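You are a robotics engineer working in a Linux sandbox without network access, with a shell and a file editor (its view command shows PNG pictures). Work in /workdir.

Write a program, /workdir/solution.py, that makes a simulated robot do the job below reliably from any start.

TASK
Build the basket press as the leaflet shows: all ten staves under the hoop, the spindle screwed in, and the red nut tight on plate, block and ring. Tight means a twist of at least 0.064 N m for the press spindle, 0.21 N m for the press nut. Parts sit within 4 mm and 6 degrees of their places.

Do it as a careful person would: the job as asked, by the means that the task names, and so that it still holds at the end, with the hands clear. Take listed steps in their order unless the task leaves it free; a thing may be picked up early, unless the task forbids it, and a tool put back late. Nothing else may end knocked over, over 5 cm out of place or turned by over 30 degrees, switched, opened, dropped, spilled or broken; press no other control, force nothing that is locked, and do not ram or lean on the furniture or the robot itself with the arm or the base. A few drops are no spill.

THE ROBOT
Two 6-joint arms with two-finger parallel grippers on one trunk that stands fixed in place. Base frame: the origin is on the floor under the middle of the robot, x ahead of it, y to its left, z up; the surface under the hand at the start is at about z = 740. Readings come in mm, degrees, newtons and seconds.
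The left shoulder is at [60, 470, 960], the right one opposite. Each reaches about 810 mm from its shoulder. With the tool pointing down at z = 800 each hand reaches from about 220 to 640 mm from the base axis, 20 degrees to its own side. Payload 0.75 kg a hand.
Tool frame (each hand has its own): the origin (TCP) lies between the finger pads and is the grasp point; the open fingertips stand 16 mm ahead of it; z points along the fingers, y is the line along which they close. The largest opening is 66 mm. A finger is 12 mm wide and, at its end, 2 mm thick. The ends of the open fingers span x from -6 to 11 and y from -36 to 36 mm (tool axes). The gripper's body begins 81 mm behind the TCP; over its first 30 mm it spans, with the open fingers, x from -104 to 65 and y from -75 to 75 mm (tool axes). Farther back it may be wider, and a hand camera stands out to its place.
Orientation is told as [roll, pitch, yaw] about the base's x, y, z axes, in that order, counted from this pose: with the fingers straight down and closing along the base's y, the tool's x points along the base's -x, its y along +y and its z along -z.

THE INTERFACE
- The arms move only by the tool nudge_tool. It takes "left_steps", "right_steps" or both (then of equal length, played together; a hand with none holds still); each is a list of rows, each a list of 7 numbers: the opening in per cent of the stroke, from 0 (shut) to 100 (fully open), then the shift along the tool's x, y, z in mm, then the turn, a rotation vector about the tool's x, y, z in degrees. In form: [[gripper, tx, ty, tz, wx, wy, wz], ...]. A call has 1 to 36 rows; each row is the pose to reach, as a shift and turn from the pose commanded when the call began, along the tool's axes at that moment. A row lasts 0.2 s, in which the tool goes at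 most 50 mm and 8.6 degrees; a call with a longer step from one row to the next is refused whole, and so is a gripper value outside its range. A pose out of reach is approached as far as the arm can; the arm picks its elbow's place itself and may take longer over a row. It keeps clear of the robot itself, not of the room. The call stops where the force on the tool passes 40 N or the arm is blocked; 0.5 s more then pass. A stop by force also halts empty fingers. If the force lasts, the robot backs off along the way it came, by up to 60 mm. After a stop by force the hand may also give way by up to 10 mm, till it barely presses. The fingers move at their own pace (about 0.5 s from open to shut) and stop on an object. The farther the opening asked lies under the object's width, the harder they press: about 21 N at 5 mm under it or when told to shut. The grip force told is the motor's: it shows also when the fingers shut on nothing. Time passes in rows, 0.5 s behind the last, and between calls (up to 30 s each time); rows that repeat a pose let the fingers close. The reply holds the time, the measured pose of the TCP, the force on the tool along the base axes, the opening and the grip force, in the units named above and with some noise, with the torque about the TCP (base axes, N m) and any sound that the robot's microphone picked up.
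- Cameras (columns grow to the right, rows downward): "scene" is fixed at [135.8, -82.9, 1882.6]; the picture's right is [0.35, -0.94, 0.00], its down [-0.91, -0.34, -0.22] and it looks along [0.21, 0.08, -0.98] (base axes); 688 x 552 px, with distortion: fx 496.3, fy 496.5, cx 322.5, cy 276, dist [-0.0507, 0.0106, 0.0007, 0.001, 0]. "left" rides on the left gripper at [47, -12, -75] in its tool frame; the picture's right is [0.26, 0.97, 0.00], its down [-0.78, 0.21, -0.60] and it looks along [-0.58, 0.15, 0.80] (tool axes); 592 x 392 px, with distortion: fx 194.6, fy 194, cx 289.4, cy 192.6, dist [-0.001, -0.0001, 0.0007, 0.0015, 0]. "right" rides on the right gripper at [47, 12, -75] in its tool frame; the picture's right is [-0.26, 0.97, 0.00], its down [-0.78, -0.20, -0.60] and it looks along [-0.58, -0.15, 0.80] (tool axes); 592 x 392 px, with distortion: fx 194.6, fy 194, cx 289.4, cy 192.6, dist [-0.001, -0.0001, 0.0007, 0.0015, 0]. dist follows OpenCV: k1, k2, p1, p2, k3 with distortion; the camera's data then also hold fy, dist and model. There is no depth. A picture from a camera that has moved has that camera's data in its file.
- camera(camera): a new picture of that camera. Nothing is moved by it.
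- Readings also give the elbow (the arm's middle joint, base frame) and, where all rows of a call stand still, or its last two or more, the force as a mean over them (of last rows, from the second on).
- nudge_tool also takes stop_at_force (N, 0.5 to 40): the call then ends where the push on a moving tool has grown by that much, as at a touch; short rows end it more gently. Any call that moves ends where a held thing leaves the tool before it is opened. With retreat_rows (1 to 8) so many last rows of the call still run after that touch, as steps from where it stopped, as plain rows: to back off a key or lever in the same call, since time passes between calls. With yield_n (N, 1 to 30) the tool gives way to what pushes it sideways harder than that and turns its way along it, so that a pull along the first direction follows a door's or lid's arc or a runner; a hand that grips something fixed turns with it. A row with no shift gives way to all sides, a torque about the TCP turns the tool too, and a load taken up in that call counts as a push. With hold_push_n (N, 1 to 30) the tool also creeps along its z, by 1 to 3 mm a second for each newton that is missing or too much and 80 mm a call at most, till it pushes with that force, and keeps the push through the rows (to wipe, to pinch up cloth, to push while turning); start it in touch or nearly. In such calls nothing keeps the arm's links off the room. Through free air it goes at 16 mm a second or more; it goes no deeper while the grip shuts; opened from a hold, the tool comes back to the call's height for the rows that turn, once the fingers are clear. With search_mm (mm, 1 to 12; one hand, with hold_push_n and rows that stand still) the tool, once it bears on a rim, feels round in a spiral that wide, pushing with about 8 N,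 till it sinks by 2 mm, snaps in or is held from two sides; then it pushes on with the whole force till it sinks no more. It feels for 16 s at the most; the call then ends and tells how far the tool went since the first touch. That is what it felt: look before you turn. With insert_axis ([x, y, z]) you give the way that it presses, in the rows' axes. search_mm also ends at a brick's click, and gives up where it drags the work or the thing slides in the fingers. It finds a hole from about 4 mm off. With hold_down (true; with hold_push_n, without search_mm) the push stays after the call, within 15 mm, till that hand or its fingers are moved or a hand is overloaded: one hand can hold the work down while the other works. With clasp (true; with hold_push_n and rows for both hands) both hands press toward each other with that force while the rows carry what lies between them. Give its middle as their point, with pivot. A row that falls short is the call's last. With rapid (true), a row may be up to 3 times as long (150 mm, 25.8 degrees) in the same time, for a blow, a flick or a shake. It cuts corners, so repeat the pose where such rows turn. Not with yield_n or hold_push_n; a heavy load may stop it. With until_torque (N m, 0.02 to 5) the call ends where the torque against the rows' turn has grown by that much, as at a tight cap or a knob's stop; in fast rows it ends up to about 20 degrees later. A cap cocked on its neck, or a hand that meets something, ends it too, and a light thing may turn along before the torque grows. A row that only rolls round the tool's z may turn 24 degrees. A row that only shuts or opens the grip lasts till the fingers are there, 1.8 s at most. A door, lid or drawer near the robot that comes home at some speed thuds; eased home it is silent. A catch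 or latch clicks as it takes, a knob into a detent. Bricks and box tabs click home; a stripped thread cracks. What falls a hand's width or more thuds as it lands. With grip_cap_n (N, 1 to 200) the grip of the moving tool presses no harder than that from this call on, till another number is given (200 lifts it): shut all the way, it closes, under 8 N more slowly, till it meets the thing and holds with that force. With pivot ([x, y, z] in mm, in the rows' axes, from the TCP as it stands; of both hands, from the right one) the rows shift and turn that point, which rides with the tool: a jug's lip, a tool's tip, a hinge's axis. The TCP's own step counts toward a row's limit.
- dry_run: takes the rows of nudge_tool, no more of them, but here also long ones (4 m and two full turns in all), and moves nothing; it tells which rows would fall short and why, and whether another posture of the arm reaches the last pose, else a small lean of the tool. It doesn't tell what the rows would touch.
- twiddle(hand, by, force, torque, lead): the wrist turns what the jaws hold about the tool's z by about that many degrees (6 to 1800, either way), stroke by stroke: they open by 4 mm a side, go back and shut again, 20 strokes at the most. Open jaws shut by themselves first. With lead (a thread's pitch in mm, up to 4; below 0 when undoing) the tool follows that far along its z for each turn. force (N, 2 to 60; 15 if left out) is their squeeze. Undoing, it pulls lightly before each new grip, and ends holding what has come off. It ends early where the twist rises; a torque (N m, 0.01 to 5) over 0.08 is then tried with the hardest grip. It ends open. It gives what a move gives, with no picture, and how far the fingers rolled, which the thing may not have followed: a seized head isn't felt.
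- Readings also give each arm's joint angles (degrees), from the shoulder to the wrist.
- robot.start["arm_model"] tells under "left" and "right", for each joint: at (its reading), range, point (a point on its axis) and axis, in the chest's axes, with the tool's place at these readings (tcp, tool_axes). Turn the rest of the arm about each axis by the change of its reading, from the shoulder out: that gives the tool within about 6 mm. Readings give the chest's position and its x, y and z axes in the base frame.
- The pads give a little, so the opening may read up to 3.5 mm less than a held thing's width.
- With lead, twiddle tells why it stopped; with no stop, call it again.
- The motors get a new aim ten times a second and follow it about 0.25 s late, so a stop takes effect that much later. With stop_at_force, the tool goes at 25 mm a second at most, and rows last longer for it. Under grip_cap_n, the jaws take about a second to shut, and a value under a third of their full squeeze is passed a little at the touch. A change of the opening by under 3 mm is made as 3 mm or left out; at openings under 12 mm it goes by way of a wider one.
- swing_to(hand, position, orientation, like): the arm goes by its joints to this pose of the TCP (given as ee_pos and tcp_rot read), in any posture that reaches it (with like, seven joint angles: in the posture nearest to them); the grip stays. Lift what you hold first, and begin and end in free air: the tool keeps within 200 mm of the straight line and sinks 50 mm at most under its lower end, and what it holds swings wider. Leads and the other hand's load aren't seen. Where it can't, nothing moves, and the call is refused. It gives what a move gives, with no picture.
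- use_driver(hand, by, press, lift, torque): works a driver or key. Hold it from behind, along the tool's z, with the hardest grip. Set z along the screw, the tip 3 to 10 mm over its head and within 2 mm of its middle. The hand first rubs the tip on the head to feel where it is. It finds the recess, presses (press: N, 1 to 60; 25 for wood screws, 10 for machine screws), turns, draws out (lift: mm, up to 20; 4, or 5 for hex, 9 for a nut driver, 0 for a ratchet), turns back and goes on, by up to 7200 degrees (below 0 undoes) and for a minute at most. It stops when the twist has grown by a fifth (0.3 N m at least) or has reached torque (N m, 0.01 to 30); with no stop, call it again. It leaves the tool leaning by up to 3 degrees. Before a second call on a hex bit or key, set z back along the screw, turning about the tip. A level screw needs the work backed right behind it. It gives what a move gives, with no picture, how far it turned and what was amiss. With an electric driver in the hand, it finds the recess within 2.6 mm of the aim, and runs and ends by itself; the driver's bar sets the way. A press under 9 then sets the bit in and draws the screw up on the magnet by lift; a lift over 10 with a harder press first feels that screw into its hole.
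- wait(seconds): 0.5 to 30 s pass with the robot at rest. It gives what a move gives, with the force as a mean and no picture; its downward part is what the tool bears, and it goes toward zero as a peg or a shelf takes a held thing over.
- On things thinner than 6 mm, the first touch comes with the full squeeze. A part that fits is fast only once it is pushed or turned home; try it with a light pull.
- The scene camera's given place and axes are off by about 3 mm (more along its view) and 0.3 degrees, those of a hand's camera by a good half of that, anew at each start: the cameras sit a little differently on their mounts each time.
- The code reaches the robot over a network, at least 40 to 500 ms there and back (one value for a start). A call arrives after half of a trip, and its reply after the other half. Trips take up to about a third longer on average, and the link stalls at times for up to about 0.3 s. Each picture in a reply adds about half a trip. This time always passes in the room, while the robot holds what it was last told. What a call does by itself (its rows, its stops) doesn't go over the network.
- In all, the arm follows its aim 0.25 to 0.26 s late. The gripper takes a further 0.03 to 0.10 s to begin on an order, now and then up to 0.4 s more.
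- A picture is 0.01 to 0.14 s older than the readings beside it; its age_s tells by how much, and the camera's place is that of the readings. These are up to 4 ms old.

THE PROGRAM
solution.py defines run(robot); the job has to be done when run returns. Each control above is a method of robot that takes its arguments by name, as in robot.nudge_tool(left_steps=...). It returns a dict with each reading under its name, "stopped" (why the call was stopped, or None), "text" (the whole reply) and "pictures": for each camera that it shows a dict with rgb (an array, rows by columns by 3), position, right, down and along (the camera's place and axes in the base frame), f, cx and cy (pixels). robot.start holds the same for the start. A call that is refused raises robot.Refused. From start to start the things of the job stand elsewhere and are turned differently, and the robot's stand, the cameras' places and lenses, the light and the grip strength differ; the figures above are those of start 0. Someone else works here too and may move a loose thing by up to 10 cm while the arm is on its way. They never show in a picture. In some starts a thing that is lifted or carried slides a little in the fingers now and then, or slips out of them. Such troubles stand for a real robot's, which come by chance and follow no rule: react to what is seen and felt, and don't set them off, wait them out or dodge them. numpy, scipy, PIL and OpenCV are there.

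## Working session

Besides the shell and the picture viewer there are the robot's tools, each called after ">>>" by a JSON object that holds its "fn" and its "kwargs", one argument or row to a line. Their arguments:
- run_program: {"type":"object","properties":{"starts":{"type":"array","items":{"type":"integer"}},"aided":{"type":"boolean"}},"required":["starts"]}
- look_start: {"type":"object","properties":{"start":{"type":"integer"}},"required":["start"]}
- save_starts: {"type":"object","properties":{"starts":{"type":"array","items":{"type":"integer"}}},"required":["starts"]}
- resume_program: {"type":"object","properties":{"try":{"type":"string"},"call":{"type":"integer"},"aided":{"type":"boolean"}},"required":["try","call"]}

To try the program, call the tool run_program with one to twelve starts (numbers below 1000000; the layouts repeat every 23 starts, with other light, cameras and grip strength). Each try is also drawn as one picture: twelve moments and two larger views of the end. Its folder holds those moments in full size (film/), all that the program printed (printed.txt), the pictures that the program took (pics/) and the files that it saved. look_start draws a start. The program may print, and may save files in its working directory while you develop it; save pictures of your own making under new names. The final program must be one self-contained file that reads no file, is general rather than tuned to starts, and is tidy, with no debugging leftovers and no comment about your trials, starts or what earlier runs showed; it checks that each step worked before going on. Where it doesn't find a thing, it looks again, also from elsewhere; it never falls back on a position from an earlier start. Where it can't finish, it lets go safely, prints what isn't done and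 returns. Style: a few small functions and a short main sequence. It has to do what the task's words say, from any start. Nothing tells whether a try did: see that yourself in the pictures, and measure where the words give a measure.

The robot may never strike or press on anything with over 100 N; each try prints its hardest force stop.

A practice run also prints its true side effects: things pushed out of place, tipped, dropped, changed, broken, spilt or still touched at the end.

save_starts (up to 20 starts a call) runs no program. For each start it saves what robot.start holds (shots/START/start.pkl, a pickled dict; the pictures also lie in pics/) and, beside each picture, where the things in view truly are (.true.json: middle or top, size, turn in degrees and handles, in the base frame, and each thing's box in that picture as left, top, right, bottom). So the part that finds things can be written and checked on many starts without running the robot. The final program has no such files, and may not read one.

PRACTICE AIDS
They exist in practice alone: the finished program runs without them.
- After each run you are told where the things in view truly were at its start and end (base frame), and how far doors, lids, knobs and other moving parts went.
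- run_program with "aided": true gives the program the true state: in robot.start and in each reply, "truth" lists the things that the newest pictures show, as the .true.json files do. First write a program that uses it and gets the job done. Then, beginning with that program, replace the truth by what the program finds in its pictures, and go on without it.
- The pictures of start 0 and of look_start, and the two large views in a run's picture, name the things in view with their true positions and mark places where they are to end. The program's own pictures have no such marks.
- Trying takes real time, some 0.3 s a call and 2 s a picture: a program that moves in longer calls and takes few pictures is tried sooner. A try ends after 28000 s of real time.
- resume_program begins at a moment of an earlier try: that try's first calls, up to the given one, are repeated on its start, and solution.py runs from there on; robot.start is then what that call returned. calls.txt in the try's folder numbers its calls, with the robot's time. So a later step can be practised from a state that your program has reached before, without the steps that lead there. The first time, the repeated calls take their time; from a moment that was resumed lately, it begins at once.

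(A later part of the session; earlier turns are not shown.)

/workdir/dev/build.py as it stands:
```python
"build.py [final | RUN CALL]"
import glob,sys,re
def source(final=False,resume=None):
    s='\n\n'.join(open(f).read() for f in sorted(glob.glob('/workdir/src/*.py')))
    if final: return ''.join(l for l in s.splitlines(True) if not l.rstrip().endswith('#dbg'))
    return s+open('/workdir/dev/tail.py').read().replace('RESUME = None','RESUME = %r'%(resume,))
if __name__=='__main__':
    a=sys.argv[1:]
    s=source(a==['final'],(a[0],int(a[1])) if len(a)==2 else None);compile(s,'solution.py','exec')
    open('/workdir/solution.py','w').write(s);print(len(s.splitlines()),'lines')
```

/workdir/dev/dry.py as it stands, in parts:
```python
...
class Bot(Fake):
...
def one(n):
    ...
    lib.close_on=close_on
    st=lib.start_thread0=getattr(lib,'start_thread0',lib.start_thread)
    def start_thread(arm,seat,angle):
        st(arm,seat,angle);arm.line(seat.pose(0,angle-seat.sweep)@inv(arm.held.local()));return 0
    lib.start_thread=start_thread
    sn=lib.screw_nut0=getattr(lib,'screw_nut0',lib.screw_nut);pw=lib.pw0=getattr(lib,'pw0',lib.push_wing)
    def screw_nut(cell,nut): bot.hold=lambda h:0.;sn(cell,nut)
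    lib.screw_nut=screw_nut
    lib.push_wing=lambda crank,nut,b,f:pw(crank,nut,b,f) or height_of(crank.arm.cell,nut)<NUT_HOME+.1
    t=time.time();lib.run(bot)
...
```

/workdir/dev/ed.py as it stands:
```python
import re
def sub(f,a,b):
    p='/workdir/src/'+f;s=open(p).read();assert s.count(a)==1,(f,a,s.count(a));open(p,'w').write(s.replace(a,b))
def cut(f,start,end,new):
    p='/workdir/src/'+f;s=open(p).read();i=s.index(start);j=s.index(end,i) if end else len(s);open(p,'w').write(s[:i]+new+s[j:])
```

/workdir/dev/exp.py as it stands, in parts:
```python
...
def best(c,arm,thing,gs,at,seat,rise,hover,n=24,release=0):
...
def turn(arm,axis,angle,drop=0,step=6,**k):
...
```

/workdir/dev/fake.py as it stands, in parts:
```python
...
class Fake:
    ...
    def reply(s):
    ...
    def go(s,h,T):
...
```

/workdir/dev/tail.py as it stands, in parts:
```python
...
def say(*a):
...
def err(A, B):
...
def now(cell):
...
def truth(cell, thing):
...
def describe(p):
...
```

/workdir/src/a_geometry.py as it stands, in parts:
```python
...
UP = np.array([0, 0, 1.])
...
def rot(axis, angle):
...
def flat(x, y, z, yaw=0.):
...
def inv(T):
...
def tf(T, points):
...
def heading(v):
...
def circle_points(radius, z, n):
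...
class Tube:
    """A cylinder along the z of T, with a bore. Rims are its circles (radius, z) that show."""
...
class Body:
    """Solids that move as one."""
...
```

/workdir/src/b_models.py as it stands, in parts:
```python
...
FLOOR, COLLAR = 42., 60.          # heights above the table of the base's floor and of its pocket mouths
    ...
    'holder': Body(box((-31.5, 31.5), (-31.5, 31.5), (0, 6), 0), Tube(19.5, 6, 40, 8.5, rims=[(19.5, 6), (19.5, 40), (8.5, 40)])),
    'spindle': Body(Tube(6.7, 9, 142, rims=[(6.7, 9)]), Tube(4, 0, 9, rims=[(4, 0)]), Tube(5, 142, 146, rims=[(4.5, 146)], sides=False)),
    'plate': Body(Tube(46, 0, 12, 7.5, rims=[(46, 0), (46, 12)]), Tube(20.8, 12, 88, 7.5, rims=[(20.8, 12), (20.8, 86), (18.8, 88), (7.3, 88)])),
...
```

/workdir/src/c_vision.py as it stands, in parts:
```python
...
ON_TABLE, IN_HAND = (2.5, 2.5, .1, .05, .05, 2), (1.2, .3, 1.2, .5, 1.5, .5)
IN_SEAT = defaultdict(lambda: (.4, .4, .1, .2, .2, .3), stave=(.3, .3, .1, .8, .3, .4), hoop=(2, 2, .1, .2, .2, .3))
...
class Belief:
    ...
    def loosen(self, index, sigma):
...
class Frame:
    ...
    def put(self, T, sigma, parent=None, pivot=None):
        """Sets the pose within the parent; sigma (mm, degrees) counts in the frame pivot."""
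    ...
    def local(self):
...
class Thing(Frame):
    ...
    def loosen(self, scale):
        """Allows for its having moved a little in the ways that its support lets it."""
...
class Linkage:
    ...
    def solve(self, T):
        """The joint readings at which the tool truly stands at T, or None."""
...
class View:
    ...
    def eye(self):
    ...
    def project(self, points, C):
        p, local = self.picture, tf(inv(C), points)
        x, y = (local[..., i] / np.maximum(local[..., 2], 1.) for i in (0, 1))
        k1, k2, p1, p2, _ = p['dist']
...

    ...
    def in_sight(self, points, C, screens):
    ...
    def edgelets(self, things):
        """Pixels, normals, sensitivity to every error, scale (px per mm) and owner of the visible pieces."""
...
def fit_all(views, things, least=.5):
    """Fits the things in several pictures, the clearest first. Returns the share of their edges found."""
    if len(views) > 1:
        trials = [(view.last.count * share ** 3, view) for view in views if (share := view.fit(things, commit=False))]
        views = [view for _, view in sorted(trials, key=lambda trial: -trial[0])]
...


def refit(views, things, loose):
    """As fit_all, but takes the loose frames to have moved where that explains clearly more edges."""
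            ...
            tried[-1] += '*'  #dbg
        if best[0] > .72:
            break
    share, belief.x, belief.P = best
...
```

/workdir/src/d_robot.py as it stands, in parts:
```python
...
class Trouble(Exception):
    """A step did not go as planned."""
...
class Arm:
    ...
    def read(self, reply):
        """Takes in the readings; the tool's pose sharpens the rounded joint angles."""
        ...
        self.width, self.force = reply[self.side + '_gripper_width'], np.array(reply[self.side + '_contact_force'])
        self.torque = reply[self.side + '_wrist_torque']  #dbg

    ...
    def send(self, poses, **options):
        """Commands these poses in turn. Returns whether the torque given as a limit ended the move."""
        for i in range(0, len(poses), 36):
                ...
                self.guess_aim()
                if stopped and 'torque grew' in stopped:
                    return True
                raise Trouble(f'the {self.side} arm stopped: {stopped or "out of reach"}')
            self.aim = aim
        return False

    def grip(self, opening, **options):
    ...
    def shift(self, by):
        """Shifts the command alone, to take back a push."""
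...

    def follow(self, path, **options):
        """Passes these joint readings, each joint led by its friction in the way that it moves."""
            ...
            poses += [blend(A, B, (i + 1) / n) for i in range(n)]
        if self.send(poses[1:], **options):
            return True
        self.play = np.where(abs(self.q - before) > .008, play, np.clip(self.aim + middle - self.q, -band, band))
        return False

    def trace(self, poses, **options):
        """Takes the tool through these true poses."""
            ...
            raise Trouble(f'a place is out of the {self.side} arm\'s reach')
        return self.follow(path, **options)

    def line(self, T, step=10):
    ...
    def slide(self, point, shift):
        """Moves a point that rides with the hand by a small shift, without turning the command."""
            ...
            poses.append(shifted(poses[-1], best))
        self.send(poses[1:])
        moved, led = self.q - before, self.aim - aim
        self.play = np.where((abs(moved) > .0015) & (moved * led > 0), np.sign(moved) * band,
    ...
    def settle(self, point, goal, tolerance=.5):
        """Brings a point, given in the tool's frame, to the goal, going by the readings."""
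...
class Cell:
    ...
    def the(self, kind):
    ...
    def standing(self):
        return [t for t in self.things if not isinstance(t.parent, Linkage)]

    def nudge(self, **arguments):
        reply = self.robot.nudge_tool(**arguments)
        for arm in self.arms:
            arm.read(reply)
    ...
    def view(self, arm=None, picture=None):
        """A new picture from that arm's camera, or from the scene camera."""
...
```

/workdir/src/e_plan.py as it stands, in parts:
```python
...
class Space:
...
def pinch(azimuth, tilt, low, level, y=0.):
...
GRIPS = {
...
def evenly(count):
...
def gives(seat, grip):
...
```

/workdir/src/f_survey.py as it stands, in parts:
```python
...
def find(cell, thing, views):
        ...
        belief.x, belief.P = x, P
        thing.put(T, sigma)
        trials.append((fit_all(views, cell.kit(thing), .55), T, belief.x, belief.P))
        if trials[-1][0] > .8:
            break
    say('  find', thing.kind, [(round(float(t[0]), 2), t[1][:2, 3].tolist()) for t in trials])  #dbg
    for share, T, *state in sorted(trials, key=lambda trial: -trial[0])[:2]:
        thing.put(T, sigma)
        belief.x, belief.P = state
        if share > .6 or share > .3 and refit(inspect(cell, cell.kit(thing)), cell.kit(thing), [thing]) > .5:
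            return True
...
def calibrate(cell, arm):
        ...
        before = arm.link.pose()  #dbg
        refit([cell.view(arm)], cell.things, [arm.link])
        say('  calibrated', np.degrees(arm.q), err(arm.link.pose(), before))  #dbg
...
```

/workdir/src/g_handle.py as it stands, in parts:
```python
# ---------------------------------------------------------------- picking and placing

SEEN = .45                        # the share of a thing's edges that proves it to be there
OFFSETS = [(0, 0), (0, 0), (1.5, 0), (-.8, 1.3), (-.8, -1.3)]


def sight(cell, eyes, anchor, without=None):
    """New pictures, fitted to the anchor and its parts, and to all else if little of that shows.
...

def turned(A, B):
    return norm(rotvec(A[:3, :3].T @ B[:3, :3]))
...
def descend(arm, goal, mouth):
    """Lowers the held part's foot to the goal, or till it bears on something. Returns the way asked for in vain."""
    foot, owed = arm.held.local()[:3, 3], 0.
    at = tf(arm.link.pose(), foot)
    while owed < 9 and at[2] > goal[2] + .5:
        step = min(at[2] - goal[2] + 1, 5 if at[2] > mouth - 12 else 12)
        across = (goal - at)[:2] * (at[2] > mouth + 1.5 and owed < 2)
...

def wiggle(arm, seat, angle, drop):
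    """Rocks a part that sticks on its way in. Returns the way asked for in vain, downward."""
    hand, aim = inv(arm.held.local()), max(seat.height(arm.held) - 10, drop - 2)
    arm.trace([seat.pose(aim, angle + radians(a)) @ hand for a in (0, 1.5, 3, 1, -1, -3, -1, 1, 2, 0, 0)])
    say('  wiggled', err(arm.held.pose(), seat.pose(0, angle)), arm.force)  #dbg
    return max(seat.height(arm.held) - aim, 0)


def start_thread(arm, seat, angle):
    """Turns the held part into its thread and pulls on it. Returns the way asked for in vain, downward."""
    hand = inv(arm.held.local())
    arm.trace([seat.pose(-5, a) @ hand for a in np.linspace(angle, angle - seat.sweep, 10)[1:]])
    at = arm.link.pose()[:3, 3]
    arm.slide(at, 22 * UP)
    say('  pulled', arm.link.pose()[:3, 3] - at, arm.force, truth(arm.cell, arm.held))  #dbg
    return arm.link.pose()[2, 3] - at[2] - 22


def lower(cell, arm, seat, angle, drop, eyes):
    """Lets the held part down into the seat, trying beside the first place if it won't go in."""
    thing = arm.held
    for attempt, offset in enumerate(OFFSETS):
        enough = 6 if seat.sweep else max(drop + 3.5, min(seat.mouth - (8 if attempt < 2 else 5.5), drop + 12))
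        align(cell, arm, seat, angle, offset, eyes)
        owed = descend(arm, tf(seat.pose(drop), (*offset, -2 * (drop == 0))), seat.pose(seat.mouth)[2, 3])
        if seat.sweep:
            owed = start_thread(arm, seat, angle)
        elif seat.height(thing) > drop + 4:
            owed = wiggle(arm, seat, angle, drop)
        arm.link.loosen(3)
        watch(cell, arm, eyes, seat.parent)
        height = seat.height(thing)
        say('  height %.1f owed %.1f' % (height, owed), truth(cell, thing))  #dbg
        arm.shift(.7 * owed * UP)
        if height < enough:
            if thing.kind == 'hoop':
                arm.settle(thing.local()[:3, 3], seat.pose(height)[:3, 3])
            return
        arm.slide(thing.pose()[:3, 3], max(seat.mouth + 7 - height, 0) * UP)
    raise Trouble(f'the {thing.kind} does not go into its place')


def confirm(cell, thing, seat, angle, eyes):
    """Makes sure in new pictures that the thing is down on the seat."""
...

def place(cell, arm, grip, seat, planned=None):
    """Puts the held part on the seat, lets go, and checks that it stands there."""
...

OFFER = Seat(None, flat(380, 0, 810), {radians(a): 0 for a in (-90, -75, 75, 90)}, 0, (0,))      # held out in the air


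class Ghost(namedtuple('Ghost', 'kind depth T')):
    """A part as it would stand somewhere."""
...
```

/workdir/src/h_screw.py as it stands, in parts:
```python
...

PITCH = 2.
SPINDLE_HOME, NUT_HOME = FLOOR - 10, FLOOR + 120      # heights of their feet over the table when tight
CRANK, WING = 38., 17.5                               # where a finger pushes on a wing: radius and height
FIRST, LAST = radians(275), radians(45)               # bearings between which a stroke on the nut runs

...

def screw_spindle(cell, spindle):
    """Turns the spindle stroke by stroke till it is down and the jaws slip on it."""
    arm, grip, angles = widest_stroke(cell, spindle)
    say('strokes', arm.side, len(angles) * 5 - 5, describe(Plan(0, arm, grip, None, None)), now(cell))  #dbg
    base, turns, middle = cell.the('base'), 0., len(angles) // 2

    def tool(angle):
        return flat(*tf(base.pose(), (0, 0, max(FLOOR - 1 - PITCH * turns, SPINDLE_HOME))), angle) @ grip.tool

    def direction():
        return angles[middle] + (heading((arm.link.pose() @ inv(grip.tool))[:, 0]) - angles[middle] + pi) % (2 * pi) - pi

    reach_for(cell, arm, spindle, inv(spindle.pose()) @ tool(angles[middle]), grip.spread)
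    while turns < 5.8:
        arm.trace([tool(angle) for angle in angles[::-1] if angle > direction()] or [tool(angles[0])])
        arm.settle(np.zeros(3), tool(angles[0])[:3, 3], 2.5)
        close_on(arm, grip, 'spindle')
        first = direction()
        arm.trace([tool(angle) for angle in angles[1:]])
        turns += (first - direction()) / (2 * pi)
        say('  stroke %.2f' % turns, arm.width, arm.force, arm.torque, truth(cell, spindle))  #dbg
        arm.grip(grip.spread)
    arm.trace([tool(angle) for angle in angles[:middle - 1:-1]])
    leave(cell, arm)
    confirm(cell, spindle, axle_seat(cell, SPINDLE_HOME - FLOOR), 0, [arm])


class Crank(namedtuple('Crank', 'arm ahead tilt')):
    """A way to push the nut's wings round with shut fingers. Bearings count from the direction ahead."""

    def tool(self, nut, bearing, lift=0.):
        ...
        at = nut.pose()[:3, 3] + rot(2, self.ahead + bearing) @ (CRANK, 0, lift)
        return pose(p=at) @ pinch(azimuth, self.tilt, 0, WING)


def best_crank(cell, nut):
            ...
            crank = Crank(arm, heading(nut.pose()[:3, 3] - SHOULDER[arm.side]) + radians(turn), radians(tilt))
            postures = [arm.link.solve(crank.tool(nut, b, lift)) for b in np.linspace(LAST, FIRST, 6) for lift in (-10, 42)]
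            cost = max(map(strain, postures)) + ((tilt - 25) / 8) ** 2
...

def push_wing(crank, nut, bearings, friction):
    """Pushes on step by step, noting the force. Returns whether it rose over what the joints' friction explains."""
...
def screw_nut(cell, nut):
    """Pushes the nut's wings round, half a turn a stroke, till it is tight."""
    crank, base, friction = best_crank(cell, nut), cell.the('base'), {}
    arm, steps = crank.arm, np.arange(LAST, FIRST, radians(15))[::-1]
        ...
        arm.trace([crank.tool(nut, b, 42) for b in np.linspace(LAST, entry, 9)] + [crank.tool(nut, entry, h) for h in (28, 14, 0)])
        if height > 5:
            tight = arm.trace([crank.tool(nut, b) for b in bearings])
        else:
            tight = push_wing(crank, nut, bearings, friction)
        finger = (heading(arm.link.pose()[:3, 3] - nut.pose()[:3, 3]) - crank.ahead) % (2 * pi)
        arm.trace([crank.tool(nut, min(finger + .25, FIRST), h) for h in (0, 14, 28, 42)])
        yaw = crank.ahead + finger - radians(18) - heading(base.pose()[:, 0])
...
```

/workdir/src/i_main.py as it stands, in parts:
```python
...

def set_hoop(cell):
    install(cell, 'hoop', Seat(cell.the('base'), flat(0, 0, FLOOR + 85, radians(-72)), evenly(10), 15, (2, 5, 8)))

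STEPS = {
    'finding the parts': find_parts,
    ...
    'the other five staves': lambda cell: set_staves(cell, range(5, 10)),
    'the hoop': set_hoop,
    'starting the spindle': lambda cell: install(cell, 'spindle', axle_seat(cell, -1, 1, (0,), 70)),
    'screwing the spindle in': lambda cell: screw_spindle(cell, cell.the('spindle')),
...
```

View /workdir/view/a.png

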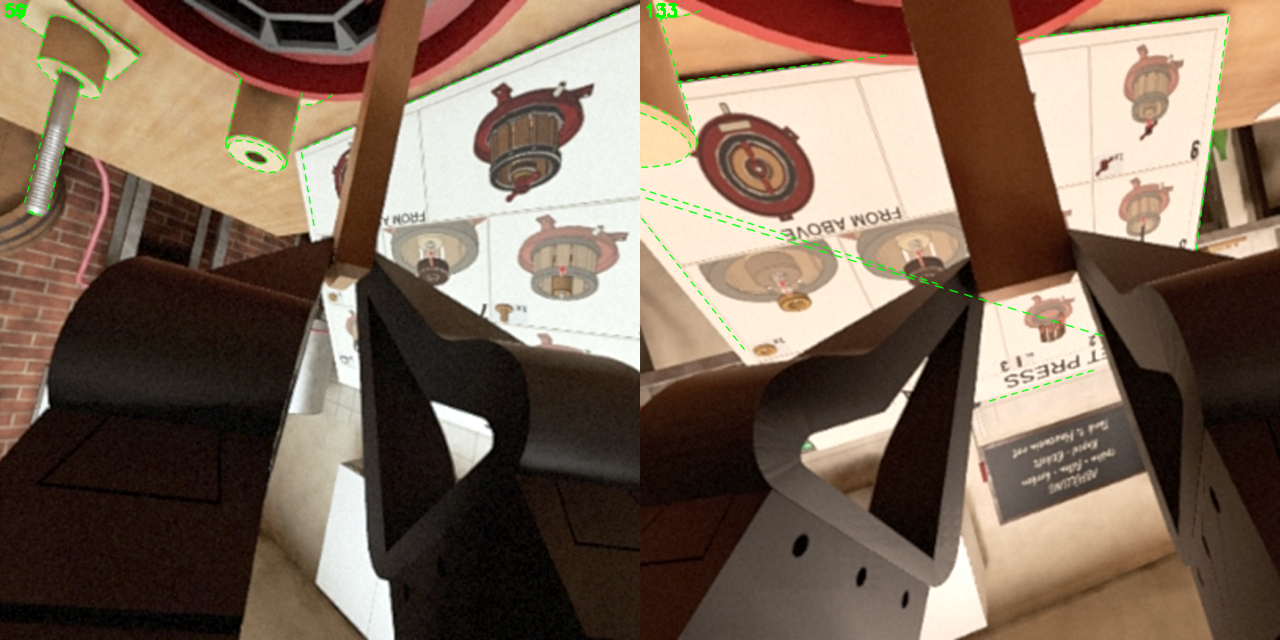

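```bash
cd /workdir && export OMP_NUM_THREADS=1 OPENBLAS_NUM_THREADS=1 && rm -rf /tmp/src_bak_2 && cp -r src /tmp/src_bak_2 && python3 - <<'E'
import sys;sys.path.insert(0,'dev')
from ed import *
# vision
sub('c_vision.py',"x, y = (local[..., i] / np.maximum(local[..., 2], 1.) for i in (0, 1))","x, y = (np.where(local[..., 2] > 1, local[..., i] / np.maximum(local[..., 2], 1), 9) for i in (0, 1))")
sub('c_vision.py',"    if len(views) > 1:\n        trials","    if len(views) > 2:\n        trials")
sub('c_vision.py',"        if best[0] > .72:\n","        if best[0] > (.55 if scale else .72):\n")
sub('b_models.py',"'spindle': Body(Tube(6.7, 9, 142, rims=[(6.7, 9)]), Tube(4, 0, 9, rims=[(4, 0)]), Tube(5, 142, 146, rims=[(4.5, 146)], sides=False)),",
"'spindle': Body(Tube(4, 0, 9, rims=[(4, 0)]), Tube(6.85, 9, 72, rims=[(6.85, 9)]), Tube(6.6, 72, 142, rims=[]),\n                    Tube(5, 142, 146, rims=[(4.5, 146)], sides=False)),")
# the leaflet is only an obstacle
sub('d_robot.py',"""        return [t for t in self.things if not isinstance(t.parent, Linkage)]
""","""        return [t for t in self.things if not isinstance(t.parent, Linkage)]

    def landmarks(self):
        return [t for t in self.standing() if t.kind != 'leaflet']
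""")
sub('f_survey.py',"""        thing.put(T, sigma)
        belief.x, belief.P = state
        if share > .6 or share > .3 and refit(inspect(cell, cell.kit(thing)), cell.kit(thing), [thing]) > .5:
            return True
""","""        thing.put(T, sigma)
        belief.x, belief.P = state
        if thing.kind == 'leaflet' and share > .3:      # an obstacle only: its shape is too rough to learn from
            T, belief.x, belief.P = thing.pose(), x, P
            thing.put(T, ON_TABLE)
            return True
        if share > .6 or share > .3 and refit(inspect(cell, cell.kit(thing)), cell.kit(thing), [thing]) > .5:
            return True
""")
sub('f_survey.py',"refit([cell.view(arm)], cell.things, [arm.link])","refit([cell.view(arm)], cell.landmarks(), [arm.link])")
cut('g_handle.py','def sight(','def turned(','''def shows(views, things):
    """How many pieces of the things' edges lie in these pictures."""
    return sum(len(view.edgelets(things)[0]) for view in views) if things else 0


def sight(cell, eyes, anchor, without=None):
    """New pictures, fitted to the anchor and its parts, and to all else if little of that shows.

    Returns them and the share of the edges found.
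    """
    views, loose = [cell.view(eye) for eye in eyes], [eye.link for eye in eyes]
    kit = [t for t in cell.kit(anchor) if t is not without] if anchor else []
    others, count = [t for t in cell.landmarks() if t not in kit and t is not without], shows(views, kit)
    if count < 60 + 40 * (kit[:1] != [cell.the('base')]) and shows(views, others) > 30:
        refit(views, others, loose)
    if not kit or anchor.kind == 'base' and count < 25:
        return views, 1
    return views, refit(views, kit, loose + [anchor] * (anchor.kind != 'base'))


def watch(cell, arm, eyes, anchor=None):
    """Finds out anew how the held part lies in the fingers and over the anchor."""
    thing, (views, share) = arm.held, sight(cell, eyes, anchor)
    if share < SEEN:
        raise Trouble(f'the place for the {thing.kind} is not where it was')
    if thing.kind != 'spindle':                   # it is too shiny for the near camera to tell its distance
        share = refit(views[:1], [thing], [thing])
        if share < SEEN:
            thing.loosen(10)
            share = refit(views[:1], [thing], [])
        if share < SEEN - .1:
            raise Trouble(f'the {thing.kind} has shifted in the fingers')
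    if views[1:]:
        thing.loosen(1 if thing.kind != 'spindle' else .3)
        refit(views[1:], [thing], [thing, arm.link])


''')
sub('g_handle.py',"""    \"\"\"Lowers the held part's foot to the goal, or till it bears on something. Returns the way asked for in vain.\"\"\"
    foot, owed = arm.held.local()[:3, 3], 0.
    at = tf(arm.link.pose(), foot)
    while owed < 9 and at[2] > goal[2] + .5:
""","""    \"\"\"Lowers the held part's foot to the goal, or till it bears on something. Returns the way asked for in vain.\"\"\"
    foot, owed, sunk = arm.held.local()[:3, 3], 0., 0.
    at = tf(arm.link.pose(), foot)
    while owed < (9 if sunk < 2 else 20) and at[2] > goal[2] + .5:
""")
cut('g_handle.py','def wiggle(','def confirm(','''def wiggle(arm, seat, angle, drop):
    """Rocks a part that sticks on its way in. Returns the way asked for in vain, downward."""
    hand, aim = inv(arm.held.local()), max(seat.height(arm.held) - 10, drop - 2)
    arm.trace([seat.pose(aim, angle + radians(a)) @ hand for a in (0, 1.5, 3, 1, -1, -3, -1, 1, 2, 0, 0)])
    say('  wiggled', err(arm.held.pose(), seat.pose(0, angle)), arm.force)  #dbg
    return max(seat.height(arm.held) - aim, 0)


def push_in(cell, arm, seat, angle, drop, offset, eyes):
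    """Works the held part down for as long as it goes. Returns whether it is far enough in to be let go."""
    thing, before, height = arm.held, np.inf, seat.height(arm.held)
    while drop + 4 < height < before - 8:
        owed = descend(arm, tf(seat.pose(drop), (*offset, -2 * (drop == 0))), seat.pose(seat.mouth)[2, 3])
        before = seat.height(thing) + 3
        if seat.height(thing) > drop + 4:
            owed = wiggle(arm, seat, angle, drop)
        height = seat.height(thing)
    arm.link.loosen(3)
    watch(cell, arm, eyes, seat.parent)
    height = seat.height(thing)
    say('  height %.1f owed %.1f' % (height, owed), truth(cell, thing))  #dbg
    arm.shift(.7 * owed * UP)
    return height < max(drop + 3.5, min(seat.mouth - (5.5 if any(offset) else 8), drop + 25))


def start_thread(cell, arm, seat, angle, drop, offset, eyes):
    """Turns the held part into its thread. Returns whether it then holds against a pull."""
    hand = inv(arm.held.local())
    descend(arm, tf(seat.pose(drop), (*offset, -2)), seat.pose(seat.mouth)[2, 3])
    arm.trace([seat.pose(-5, a) @ hand for a in np.linspace(angle, angle - seat.sweep, 10)[1:]])
    at = arm.link.pose()[:3, 3]
    arm.slide(at, 22 * UP)
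    risen = arm.link.pose()[2, 3] - at[2]
    say('  pulled', arm.link.pose()[:3, 3] - at, arm.force, truth(arm.cell, arm.held))  #dbg
    if risen < 10:
        arm.shift(.7 * (risen - 22) * UP)
    return risen < 10


def lower(cell, arm, seat, angle, drop, eyes):
    """Lets the held part down into the seat, trying beside the first place if it won't go in."""
    thing = arm.held
    for offset in OFFSETS:
        align(cell, arm, seat, angle, offset, eyes)
        if (start_thread if seat.sweep else push_in)(cell, arm, seat, angle, drop, offset, eyes):
            return
        arm.slide(thing.pose()[:3, 3], max(seat.mouth + 7 - seat.height(thing), 0) * UP)
        thing.loosen(1)
    raise Trouble(f'the {thing.kind} does not go into its place')


''')
cut('g_handle.py','def place(','# ------------------------------------------------------','''def best_end(cell, arm, grip, seat):
    """The best way to bring the part to the seat, as it lies in the fingers now."""
    grip = grip._replace(tool=inv(arm.held.local()))
    return roomiest(Space(cell, arm, loaded=False), grip, rated(arm, gives(seat, grip)), np.inf)


def show(cell, arm, grip):
    """Holds the part out in the open for the other hand's camera, which sees how it leans."""
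    end = best_end(cell, arm, grip, OFFER._replace(angles=evenly(24)))
    if end.poses:
        travel(cell, arm, arm.link.solve(end.poses[0]))
        arm.held.loosen(2)
        watch(cell, arm, [arm] + post(cell, cell.other(arm), [arm.held]))
        say('  shown', err(arm.held.local() @ grip.tool, np.eye(4)), truth(cell, arm.held))  #dbg
        park(cell, cell.other(arm))


def place(cell, arm, grip, seat, planned=None):
    """Puts the held part on the seat, lets go, and checks that it stands there."""
    thing, other, eyes = arm.held, cell.other(arm), [arm]
    if thing.kind == 'spindle':
        show(cell, arm, grip)
    planned = best_end(cell, arm, grip, seat).choice or planned
    if planned is None:
        raise Trouble(f'no room to put the {thing.kind} down')
    angle, drop = planned

    def tool(height, turn=0.):
        return seat.pose(height, angle - turn) @ inv(thing.local())

    approach(cell, arm, tool(seat.mouth + HOVER), 12)
    views = sight(cell, eyes, seat.parent)[0]
    refit(views, [thing], [thing] * (thing.kind != 'spindle'))
    if thing.kind != 'stave' or not views[0].in_sight(tf(seat.pose(seat.mouth), RIM), views[0].eye(), []).all():
        arm.line(tool(seat.mouth + HOVER))
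        postures = [arm.link.solve(T) for T in (tool(drop), tool(drop, seat.sweep), tool(drop + 50, seat.sweep))]
        eyes += post(cell, other, [thing, seat.parent or thing], [arm.q] + [q for q in postures if q is not None])
    lower(cell, arm, seat, angle, drop, eyes)
    if thing.kind == 'hoop':
        arm.settle(thing.local()[:3, 3], seat.pose(seat.height(thing))[:3, 3])
    arm.grip(grip.spread)
    arm.held, thing.depth = None, seat.mouth
    thing.put(seat.local @ flat(0, 0, 0, angle - seat.sweep), IN_SEAT[thing.kind], seat.parent)
    leave(cell, arm)
    for neighbour in cell.fitted:
        neighbour.loosen(1 if thing.kind == 'hoop' else .3)
    confirm(cell, thing, seat, angle - seat.sweep, eyes)


''')
sub('g_handle.py',"OFFSETS = [","RIM = circle_points(12, 0, 6)\nOFFER = Seat(None, flat(380, 0, 840), {radians(a): 0 for a in (-90, -75, 75, 90)}, 0, (0,))      # held out in the air\nOFFSETS = [")
sub('g_handle.py',"OFFER = Seat(None, flat(380, 0, 810), {radians(a): 0 for a in (-90, -75, 75, 90)}, 0, (0,))      # held out in the air\n\n\n","")
# screwing
cut('h_screw.py','def screw_spindle(','class Crank(','''def screw_spindle(cell, spindle):
    """Turns the spindle stroke by stroke till it is down and the jaws slip on it."""
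    arm, grip, angles = widest_stroke(cell, spindle)
    say('strokes', arm.side, len(angles) * 5 - 5, describe(Plan(0, arm, grip, None, None)), now(cell))  #dbg
    base, middle, top = cell.the('base'), angles[len(angles) // 2], height_of(cell, spindle)
    angles, turns, twists = np.linspace(angles[0], angles[-1], len(angles) // 3 + 1), 0., []

    def tool(angle):
        return flat(*tf(base.pose(), (0, 0, max(top - PITCH * turns, SPINDLE_HOME))), angle) @ grip.tool

    def direction():
        return middle + (heading((arm.link.pose() @ inv(grip.tool))[:, 0]) - middle + pi) % (2 * pi) - pi

    reach_for(cell, arm, spindle, inv(spindle.pose()) @ tool(middle), grip.spread)
    while turns < 4 or turns < 6.2 and min(twists[-2:]) < np.median(twists) + SPINDLE_TWIST:
        arm.trace([tool(angle) for angle in angles[::-1] if angle > direction()] or [tool(angles[0])])
        arm.settle(np.zeros(3), tool(angles[0])[:3, 3], 2.5)
        close_on(arm, grip, 'spindle')
        first = direction()
        arm.trace([tool(angle) for angle in angles[1:]])
        turns += (first - direction()) / (2 * pi)
        twists.append(arm.torque[2])
        say('  stroke %.2f' % turns, arm.width, arm.force, arm.torque, truth(cell, spindle))  #dbg
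        arm.grip(grip.spread)
    arm.trace([tool(angle) for angle in angles[::-1] if angle < middle] + [tool(middle)])
    leave(cell, arm)
    confirm(cell, spindle, axle_seat(cell, SPINDLE_HOME - FLOOR), 0, [arm])


''')
sub('d_robot.py',"        self.torque = reply[self.side + '_wrist_torque']  #dbg","        self.torque = reply[self.side + '_wrist_torque']")
sub('h_screw.py',"PITCH = 2.\n","PITCH = 2.\nSPINDLE_TWIST = .064                                  # N m\nNUT_PUSH = 16.                                        # N on a wing: with the joints' friction taken off, well over .21 N m\n")
sub('h_screw.py',"""        return pose(p=at) @ pinch(azimuth, self.tilt, 0, WING)
""","""        return pose(p=at) @ pinch(azimuth, self.tilt + self.tilt / 8 * cos(bearing), 0, WING)

    def bearing(self, nut):
        \"\"\"Where the fingers cross the height of the wings.\"\"\"
        tool = self.arm.link.pose()
        at = tf(tool @ inv(pinch(heading(tool[:, 2]), np.arccos(-tool[2, 2]), 0, WING)), np.zeros(3))
        return (heading(at - nut.pose()[:3, 3]) - self.ahead) % (2 * pi)
""")
sub('h_screw.py',"for b in np.linspace(LAST, FIRST, 6) for lift in (-10, 42)]","for b in np.linspace(LAST, FIRST, 9) for lift in (-12, 42)]")
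cut('h_screw.py','def push_wing(','def screw_nut(','''def push_wing(crank, nut, bearings):
    """Pushes on step by step, and straight ahead where the nut holds the fingers back. Returns whether it is tight."""
    arm = crank.arm
    for bearing in bearings:
        arm.trace([crank.tool(nut, bearing + radians(a)) for a in (7.5, 0)])
        for _ in range(12):
            onward = -rot(2, crank.ahead + crank.bearing(nut))[:, 1]
            say('  push %.0f lag %.0f %.1f' % (np.degrees(bearing), np.degrees(crank.bearing(nut) - bearing), -arm.force @ onward), truth(arm.cell, nut))  #dbg
            if crank.bearing(nut) < bearing + radians(20):
                break
            if -arm.force @ onward > NUT_PUSH:
                return True
            arm.shift(7 * onward)
    return False


''')
sub('h_screw.py',"crank, base, friction = best_crank(cell, nut), cell.the('base'), {}","crank, base = best_crank(cell, nut), cell.the('base')")
sub('h_screw.py',"""        if height > 5:
            tight = arm.trace([crank.tool(nut, b) for b in bearings])
        else:
            tight = push_wing(crank, nut, bearings, friction)
        finger = (heading(arm.link.pose()[:3, 3] - nut.pose()[:3, 3]) - crank.ahead) % (2 * pi)
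""","""        if height > 3.5:
            arm.trace([crank.tool(nut, b) for b in bearings[:-1]])
        tight = push_wing(crank, nut, bearings[-1:] if height > 3.5 else bearings)
        finger = crank.bearing(nut)
""")
sub('d_robot.py','''        """Commands these poses in turn. Returns whether the torque given as a limit ended the move."""''','''        """Commands these poses in turn."""''')
sub('d_robot.py',"""                if stopped and 'torque grew' in stopped:
                    return True
""","")
sub('d_robot.py',"            self.aim = aim\n        return False\n","            self.aim = aim\n")
sub('d_robot.py',"        if self.send(poses[1:], **options):\n            return True\n","        self.send(poses[1:])\n")
sub('d_robot.py',"middle - self.q, -band, band))\n        return False\n","middle - self.q, -band, band))\n")
sub('d_robot.py',"def follow(self, path, **options)","def follow(self, path)")
sub('d_robot.py',"def trace(self, poses, **options)","def trace(self, poses)")
sub('d_robot.py',"return self.follow(path, **options)","self.follow(path)")
cut('i_main.py','def set_hoop(','STEPS = {','''def hoop_seat(cell):
    return Seat(cell.the('base'), flat(0, 0, FLOOR + 85, radians(-72)), evenly(10), 15, (2, 5, 8))


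def centre_hoop(cell):
    """The staves have play in their pockets; shifts the hoop to the middle if they lean."""
    hoop = cell.the('hoop')
    for _ in range(3):
        if norm(hoop.local()[:2, 3]) < 2.6:
            return
        _, arm, grip, take, _ = choose(cell, [hoop], None, GRIPS['hoop'], cell.arms)
        if arm is None:
            break
        reach_for(cell, arm, hoop, flat(0, 0, 0, take.choice[1]) @ grip.tool, grip.spread)
        close_on(arm, grip, 'hoop')
        arm.settle(np.zeros(3), arm.link.pose()[:3, 3] + hoop_seat(cell).pose()[:3, 3] - hoop.pose()[:3, 3])
        arm.grip(grip.spread)
        leave(cell, arm)
        for thing in cell.fitted:
            thing.loosen(1)
        confirm(cell, hoop, hoop_seat(cell), 0, [arm] + post(cell, cell.other(arm), [hoop]))
    if norm(hoop.local()[:2, 3]) > 4:
        print('The hoop may sit too far off the middle.')


''')
sub('i_main.py',"    'the hoop': set_hoop,\n","    'the hoop': lambda cell: install(cell, 'hoop', hoop_seat(cell)),\n    'centring the hoop': centre_hoop,\n")
s=open('dev/dry.py').read()
i,j=s.index("    st=lib.start_thread0"),s.index("    sn=lib.screw_nut0")
s=s[:i]+"""    st=lib.start_thread0=getattr(lib,'start_thread0',lib.start_thread)
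    def start_thread(cell,arm,seat,angle,*a):
        st(cell,arm,seat,angle,*a);arm.line(seat.pose(0,angle-seat.sweep)@inv(arm.held.local()));return True
    lib.start_thread=start_thread
"""+s[j:]
s=s.replace("lambda crank,nut,b,f:pw(crank,nut,b,f)","lambda crank,nut,b:pw(crank,nut,b)")
open('dev/dry.py','w').write(s)
E
python3 dev/u9.py 5 | head -12; (timeout 500 python3 dev/dry.py 5 21 2>&1 | tail -12 | cut -c1-700) > /tmp/d1.txt & (timeout 500 python3 dev/dry.py 0 10 2>&1 | tail -12 | cut -c1-700) > /tmp/d2.txt; wait; cat /tmp/d1.txt /tmp/d2.txt
```

```text
5 right [40.69 55.  ]
275 [ 29  53  48  51  43 -67] [ 29  51  42  45  48 -59]
252 [ 30  48  57  47  37 -62] [ 30  45  52  40  43 -53]
229 [ 33  43  64  41  32 -53] [ 33  40  59  34  38 -45]
206 [ 35  40  69  32  27 -41] [ 35  37  64  25  34 -34]
183 [ 38  39  71  20  24 -25] [ 38  36  66  15  31 -20]
160 [41 39 71  5 21 -6] [41 36 66  4 29 -5]
137 [ 44  40  70 -12  21  15] [44 37 65 -9 29 11]
114 [ 47  43  66 -28  22  34] [ 47  40  61 -21  29  27]
91 [ 48  46  61 -41  25  50] [ 48  43  56 -32  31  40]
68 [ 49  51  55 -49  29  60] [ 49  48  50 -40  35  49]
45 [ 50  55  47 -53  34  65] [ 50  52  42 -45  39  55]
5 calls 785 cpu 113 #0  L7/t50>636,20 R39/w30/t60 #3  L6e/t40 #4  L12e/t30/d9 #1  L7/t50 #2  L5/t40/d5 #9  L8/t50/d9>534,-13 R5/t50 #7  L4/t40>545,-46 R4e/t30 #8  L8/t50/d9>534,-13 R5/t40/d5 #5  L8/t50/d9 #6  L6/t40/d5 hoop R10/w16/t40/d8 spindle R5/w13/t50 strokes right 70 R0/w13/t50 plate R9/w42/t50/d28 block R3/w52/t40/d3 ring R8/w36/t40/d8 nut L19/w30/t40/d1>360,0 nut R4/w30/t50 crank right [40.69 55.  ]
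21 calls 599 cpu 78 #1  R5e/t20 #0  R3/t40 #2  R1/t30 #3  R1/t20 #4  R1/t20 #5  R1/t30 #6  R1/t30 #7  R4/t40/d5 #9  R8/t50 #8  L3e/t20>408,75 R3/t30 hoop R8/w16/t30/d8 spindle R0/w13/t20 strokes right 100 R0/w13/t20 plate R3/w42/t20/d12 block R15/w52/t40/d3 ring R6/w36/t30/d3 nut R2/w30/t10 crank right [32.21 25.  ]
    place(cell, plan.arm, plan.grip, end, plan.give.choice)
    ~~~~~^^^^^^^^^^^^^^^^^^^^^^^^^^^^^^^^^^^^^^^^^^^^^^^^^^
  File "/workdir/src/g_handle.py", line 231, in place
    lower(cell, arm, seat, angle, drop, eyes)
    ~~~~~^^^^^^^^^^^^^^^^^^^^^^^^^^^^^^^^^^^^
  File "/workdir/src/g_handle.py", line 173, in lower
    if (start_thread if seat.sweep else push_in)(cell, arm, seat, angle, drop, offset, eyes):
       ~~~~~~~~~~~~~~~~~~~~~~~~~~~~~~~~~~~~~~~~~^^^^^^^^^^^^^^^^^^^^^^^^^^^^^^^^^^^^^^^^^^^^
  File "/workdir/src/g_handle.py", line 149, in push_in
    say('  height %.1f owed %.1f' % (height, owed), truth(cell, thing))  #dbg
                                             ^^^^
UnboundLocalError: cannot access local variable 'owed' where it is not associated with a value
```

```bash
cd /workdir && export OMP_NUM_THREADS=1 OPENBLAS_NUM_THREADS=1 && python3 - <<'E'
import sys;sys.path.insert(0,'dev')
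from ed import *
cut('g_handle.py',"    thing, before, height = arm.held, np.inf","    arm.link.loosen(3)","""    thing = arm.held
    for _ in range(8):
        owed = descend(arm, tf(seat.pose(drop), (*offset, -2 * (drop == 0))), seat.pose(seat.mouth)[2, 3])
        height = seat.height(thing)
        if height > drop + 4:
            owed = wiggle(arm, seat, angle, drop)
        if not drop + 4 < seat.height(thing) < height - 5:
            break
""")
E
(timeout 500 python3 dev/dry.py 10 2>&1 | tail -5 | cut -c1-700) > /tmp/d1.txt & (timeout 500 python3 dev/dry.py 14 2>&1 | tail -5 | cut -c1-700) > /tmp/d2.txt; wait; cat /tmp/d1.txt /tmp/d2.txt; python3 dev/build.py
```

```text
10 calls 646 cpu 122 #0  L3/t40 #1  L1/t20 #2  L1/t20 #3  L1/t10 #4  L1/t10 #9  L15e/t30/d9 #8  L3/t40 #5  L1/t10 #7  L1/t20 #6  L1/t10 hoop L14/w16/t40/d8 spindle R1/w13/t70>380,0 spindle L0/w13/t20 strokes left 100 L0/w13/t20 plate R6/w42/t50/d1>360,0 plate L3/w42/t20/d12 block R6/w52/t40/d1>360,0 block L2/w52/t20/d3 ring R8/w36/t20/d1>360,0 ring L6/w36/t30/d3 nut L2/w30/t20 crank left [-34.51  25.  ]
14 calls 641 cpu 88 #0  L9e/t50 #4  L4e/t20 #3  L2/t20 #1  L1/t30 #2  L2/t20 #9  L2/t20>483,37 R4/t50 #8  L2/t20>483,37 R2/t40 #7  L2/t40 #6  L1/t30 #5  L3/t30 hoop R10/w16/t40/d8 spindle R2/w13/t70>380,0 spindle L1/w13/t40 strokes left 100 L0/w13/t40 plate L5/w42/t40/d20 block R9/w52/t40/d3 ring R7/w36/t40/d8 nut L2/w30/t30 crank left [-42.02  40.  ]
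1941 lines
```

>>> {"fn": "run_program", "kwargs": {
  "starts": [28,33,31,44],
  "aided": true
}}

```text
start 28: the program ran to its end; ended at 717 s after 415 calls; force stops 0; side effects: none; picture: runs/034_start28/film.png
truly, at the start (base frame, mm): oak stave middle [502.0, 328.0, 800.0], turned -82.0 degrees; oak stave middle [508.0, 287.0, 800.0], turned -82.0 degrees; oak stave middle [514.0, 245.0, 800.0], turned -82.0 degrees; oak stave middle [519.0, 203.0, 800.0], turned -82.0 degrees; oak stave middle [525.0, 162.0, 800.0], turned -82.0 degrees; oak stave middle [581.0, 339.0, 800.0], turned -82.0 degrees; oak stave middle [587.0, 298.0, 800.0], turned -82.0 degrees; oak stave middle [593.0, 256.0, 800.0], turned -82.0 degrees; oak stave middle [599.0, 215.0, 800.0], turned -82.0 degrees; oak stave middle [605.0, 173.0, 800.0], turned -82.0 degrees; basket hoop middle [370.0, -87.0, 749.0], turned -19.0 degrees; press plate middle [667.0, -125.0, 784.0], turned -102.0 degrees; pressure block middle [433.0, -253.0, 751.0], turned 73.0 degrees; thrust ring middle [415.0, -359.0, 745.0], turned -57.0 degrees; press spindle middle [567.0, -266.0, 819.0], turned -99.0 degrees; press nut middle [714.0, 250.0, 753.0], turned -60.0 degrees
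truly, at the end (base frame, mm): oak stave middle [499.0, 328.0, 800.0], turned -81.0 degrees; oak stave middle [739.0, 20.0, 745.0], turned -178.0 degrees; oak stave middle [512.0, 245.0, 800.0], turned -81.0 degrees; oak stave middle [518.0, 203.0, 800.0], turned -81.0 degrees; oak stave middle [525.0, 162.0, 800.0], turned -81.0 degrees; oak stave middle [579.0, 340.0, 800.0], turned -81.0 degrees; oak stave middle [585.0, 298.0, 800.0], turned -81.0 degrees; oak stave middle [591.0, 257.0, 800.0], turned -81.0 degrees; oak stave middle [597.0, 215.0, 800.0], turned -81.0 degrees; oak stave middle [604.0, 174.0, 800.0], turned -81.0 degrees; basket hoop middle [370.0, -87.0, 749.0], turned -19.0 degrees; press plate middle [677.0, -177.0, 784.0], turned -101.0 degrees; pressure block middle [433.0, -253.0, 751.0], turned 73.0 degrees; thrust ring middle [415.0, -359.0, 745.0], turned -57.0 degrees; press spindle middle [567.0, -266.0, 819.0], turned -99.0 degrees; press nut middle [714.0, 250.0, 753.0], turned -60.0 degrees
Trying again: the stave does not go into its place.
Stopped: neither hand can bring the stave to its place.
Not done: the first five staves, the other five staves, the hoop, centring the hoop, starting the spindle, screwing the spindle in, the plate, the block, the ring, starting the nut, tightening the nut

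start 33: the program ran to its end; ended at 2018 s after 1016 calls; force stops 0; side effects: none; picture: runs/034_start33/film.png
truly, at the start (base frame, mm): oak stave middle [520.0, 455.0, 800.0], turned -104.0 degrees; oak stave middle [510.0, 415.0, 800.0], turned -104.0 degrees; oak stave middle [499.0, 374.0, 800.0], turned -104.0 degrees; oak stave middle [489.0, 333.0, 800.0], turned -104.0 degrees; oak stave middle [479.0, 292.0, 800.0], turned -104.0 degrees; oak stave middle [597.0, 436.0, 800.0], turned -104.0 degrees; oak stave middle [587.0, 395.0, 800.0], turned -104.0 degrees; oak stave middle [577.0, 354.0, 800.0], turned -104.0 degrees; oak stave middle [567.0, 314.0, 800.0], turned -104.0 degrees; oak stave middle [557.0, 273.0, 800.0], turned -104.0 degrees; basket hoop middle [433.0, -112.0, 749.0], turned -7.0 degrees; press plate middle [603.0, -6.0, 784.0], turned 117.0 degrees; pressure block middle [630.0, -131.0, 751.0], turned -19.0 degrees; thrust ring middle [620.0, -286.0, 745.0], turned -144.0 degrees; press spindle middle [525.0, -250.0, 819.0], turned -103.0 degrees; press nut middle [308.0, 137.0, 753.0], turned -170.0 degrees
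truly, at the end (base frame, mm): oak stave middle [603.0, 135.0, 832.0], turned -90.0 degrees; oak stave middle [563.0, 81.0, 832.0], turned 18.0 degrees; oak stave middle [487.0, 135.0, 832.0], turned -91.0 degrees; oak stave middle [499.0, 101.0, 832.0], turned -54.0 degrees; oak stave middle [527.0, 80.0, 832.0], turned 162.0 degrees; oak stave middle [563.0, 190.0, 832.0], turned -18.0 degrees; oak stave middle [527.0, 190.0, 832.0], turned 18.0 degrees; oak stave middle [498.0, 169.0, 832.0], turned 54.0 degrees; oak stave middle [591.0, 101.0, 832.0], turned -126.0 degrees; oak stave middle [592.0, 169.0, 832.0], turned 126.0 degrees; basket hoop middle [545.0, 135.0, 876.0], turned -40.0 degrees; press plate middle [545.0, 135.0, 826.0], turned 76.0 degrees; pressure block middle [546.0, 135.0, 881.0], turned -34.0 degrees; thrust ring middle [545.0, 136.0, 897.0], turned -25.0 degrees; press nut middle [545.0, 135.0, 915.0], turned 66.0 degrees; pressure gauge middle [468.0, 620.0, 790.0], turned -90.0 degrees
The press is built.

start 31: the program ran to its end; ended at 2282 s after 1231 calls; force stops 0; side effects: none; picture: runs/034_start31/film.png
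truly, at the start (base frame, mm): oak stave middle [495.0, 265.0, 800.0], turned -83.0 degrees; oak stave middle [500.0, 224.0, 800.0], turned -83.0 degrees; oak stave middle [505.0, 182.0, 800.0], turned -83.0 degrees; oak stave middle [510.0, 140.0, 800.0], turned -83.0 degrees; oak stave middle [515.0, 98.0, 800.0], turned -83.0 degrees; oak stave middle [575.0, 275.0, 800.0], turned -83.0 degrees; oak stave middle [579.0, 233.0, 800.0], turned -83.0 degrees; oak stave middle [584.0, 191.0, 800.0], turned -83.0 degrees; oak stave middle [589.0, 149.0, 800.0], turned -83.0 degrees; oak stave middle [594.0, 108.0, 800.0], turned -83.0 degrees; basket hoop middle [394.0, -242.0, 749.0], turned 88.0 degrees; press plate middle [569.0, -210.0, 784.0], turned -63.0 degrees; pressure block middle [738.0, -337.0, 751.0], turned -97.0 degrees; thrust ring middle [430.0, -423.0, 745.0], turned 3.0 degrees; press spindle middle [558.0, -356.0, 819.0], turned -119.0 degrees; press nut middle [376.0, -96.0, 753.0], turned 8.0 degrees
truly, at the end (base frame, mm): oak stave middle [500.0, -98.0, 832.0], turned 126.0 degrees; oak stave middle [591.0, -99.0, 832.0], turned -126.0 degrees; oak stave middle [487.0, -65.0, 832.0], turned -90.0 degrees; oak stave middle [528.0, -117.0, 832.0], turned 162.0 degrees; oak stave middle [562.0, -13.0, 832.0], turned -18.0 degrees; oak stave middle [528.0, -10.0, 832.0], turned -162.0 degrees; oak stave middle [601.0, -65.0, 832.0], turned -90.0 degrees; oak stave middle [591.0, -31.0, 832.0], turned -54.0 degrees; oak stave middle [498.0, -31.0, 832.0], turned -126.0 degrees; oak stave middle [563.0, -120.0, 832.0], turned -160.0 degrees; basket hoop middle [543.0, -65.0, 876.0], turned 165.0 degrees; press plate middle [545.0, -64.0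, 826.0], turned -47.0 degrees; pressure block middle [545.0, -64.0, 881.0], turned -64.0 degrees; thrust ring middle [545.0, -64.0, 897.0], turned -62.0 degrees; press nut middle [545.0, -65.0, 915.0], turned -67.0 degrees; pressure gauge middle [468.0, 420.0, 790.0], turned -90.0 degrees
The press is built.

start 44: the program ran to its end; ended at 1927 s after 966 calls; force stops 0; side effects: none; picture: runs/034_start44/film.png
truly, at the start (base frame, mm): oak stave middle [455.0, 145.0, 800.0], turned -124.0 degrees; oak stave middle [432.0, 110.0, 800.0], turned -124.0 degrees; oak stave middle [409.0, 75.0, 800.0], turned -124.0 degrees; oak stave middle [386.0, 40.0, 800.0], turned -124.0 degrees; oak stave middle [362.0, 5.0, 800.0], turned -124.0 degrees; oak stave middle [522.0, 101.0, 800.0], turned -124.0 degrees; oak stave middle [499.0, 66.0, 800.0], turned -124.0 degrees; oak stave middle [475.0, 31.0, 800.0], turned -124.0 degrees; oak stave middle [452.0, -4.0, 800.0], turned -124.0 degrees; oak stave middle [429.0, -39.0, 800.0], turned -124.0 degrees; basket hoop middle [318.0, -372.0, 749.0], turned 113.0 degrees; press plate middle [555.0, -364.0, 784.0], turned 111.0 degrees; pressure block middle [764.0, -399.0, 751.0], turned -126.0 degrees; thrust ring middle [467.0, -471.0, 745.0], turned 43.0 degrees; press spindle middle [592.0, -533.0, 819.0], turned -92.0 degrees; press nut middle [329.0, -166.0, 753.0], turned -36.0 degrees
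truly, at the end (base frame, mm): oak stave middle [498.0, -199.0, 832.0], turned 126.0 degrees; oak stave middle [562.0, -217.0, 832.0], turned -162.0 degrees; oak stave middle [603.0, -165.0, 832.0], turned -90.0 degrees; oak stave middle [527.0, -110.0, 832.0], turned -162.0 degrees; oak stave middle [589.0, -133.0, 832.0], turned 126.0 degrees; oak stave middle [487.0, -165.0, 832.0], turned -90.0 degrees; oak stave middle [527.0, -220.0, 832.0], turned 162.0 degrees; oak stave middle [591.0, -199.0, 832.0], turned -125.0 degrees; oak stave middle [499.0, -131.0, 832.0], turned -126.0 degrees; oak stave middle [563.0, -110.0, 832.0], turned 161.0 degrees; basket hoop middle [544.0, -164.0, 876.0], turned 78.0 degrees; press plate middle [545.0, -165.0, 826.0], turned 78.0 degrees; pressure block middle [544.0, -165.0, 881.0], turned -157.0 degrees; thrust ring middle [546.0, -165.0, 897.0], turned -125.0 degrees; press nut middle [545.0, -165.0, 915.0], turned -67.0 degrees; sight glass middle [545.0, 320.0, 787.0], turned -90.0 degrees
The press is built.
```

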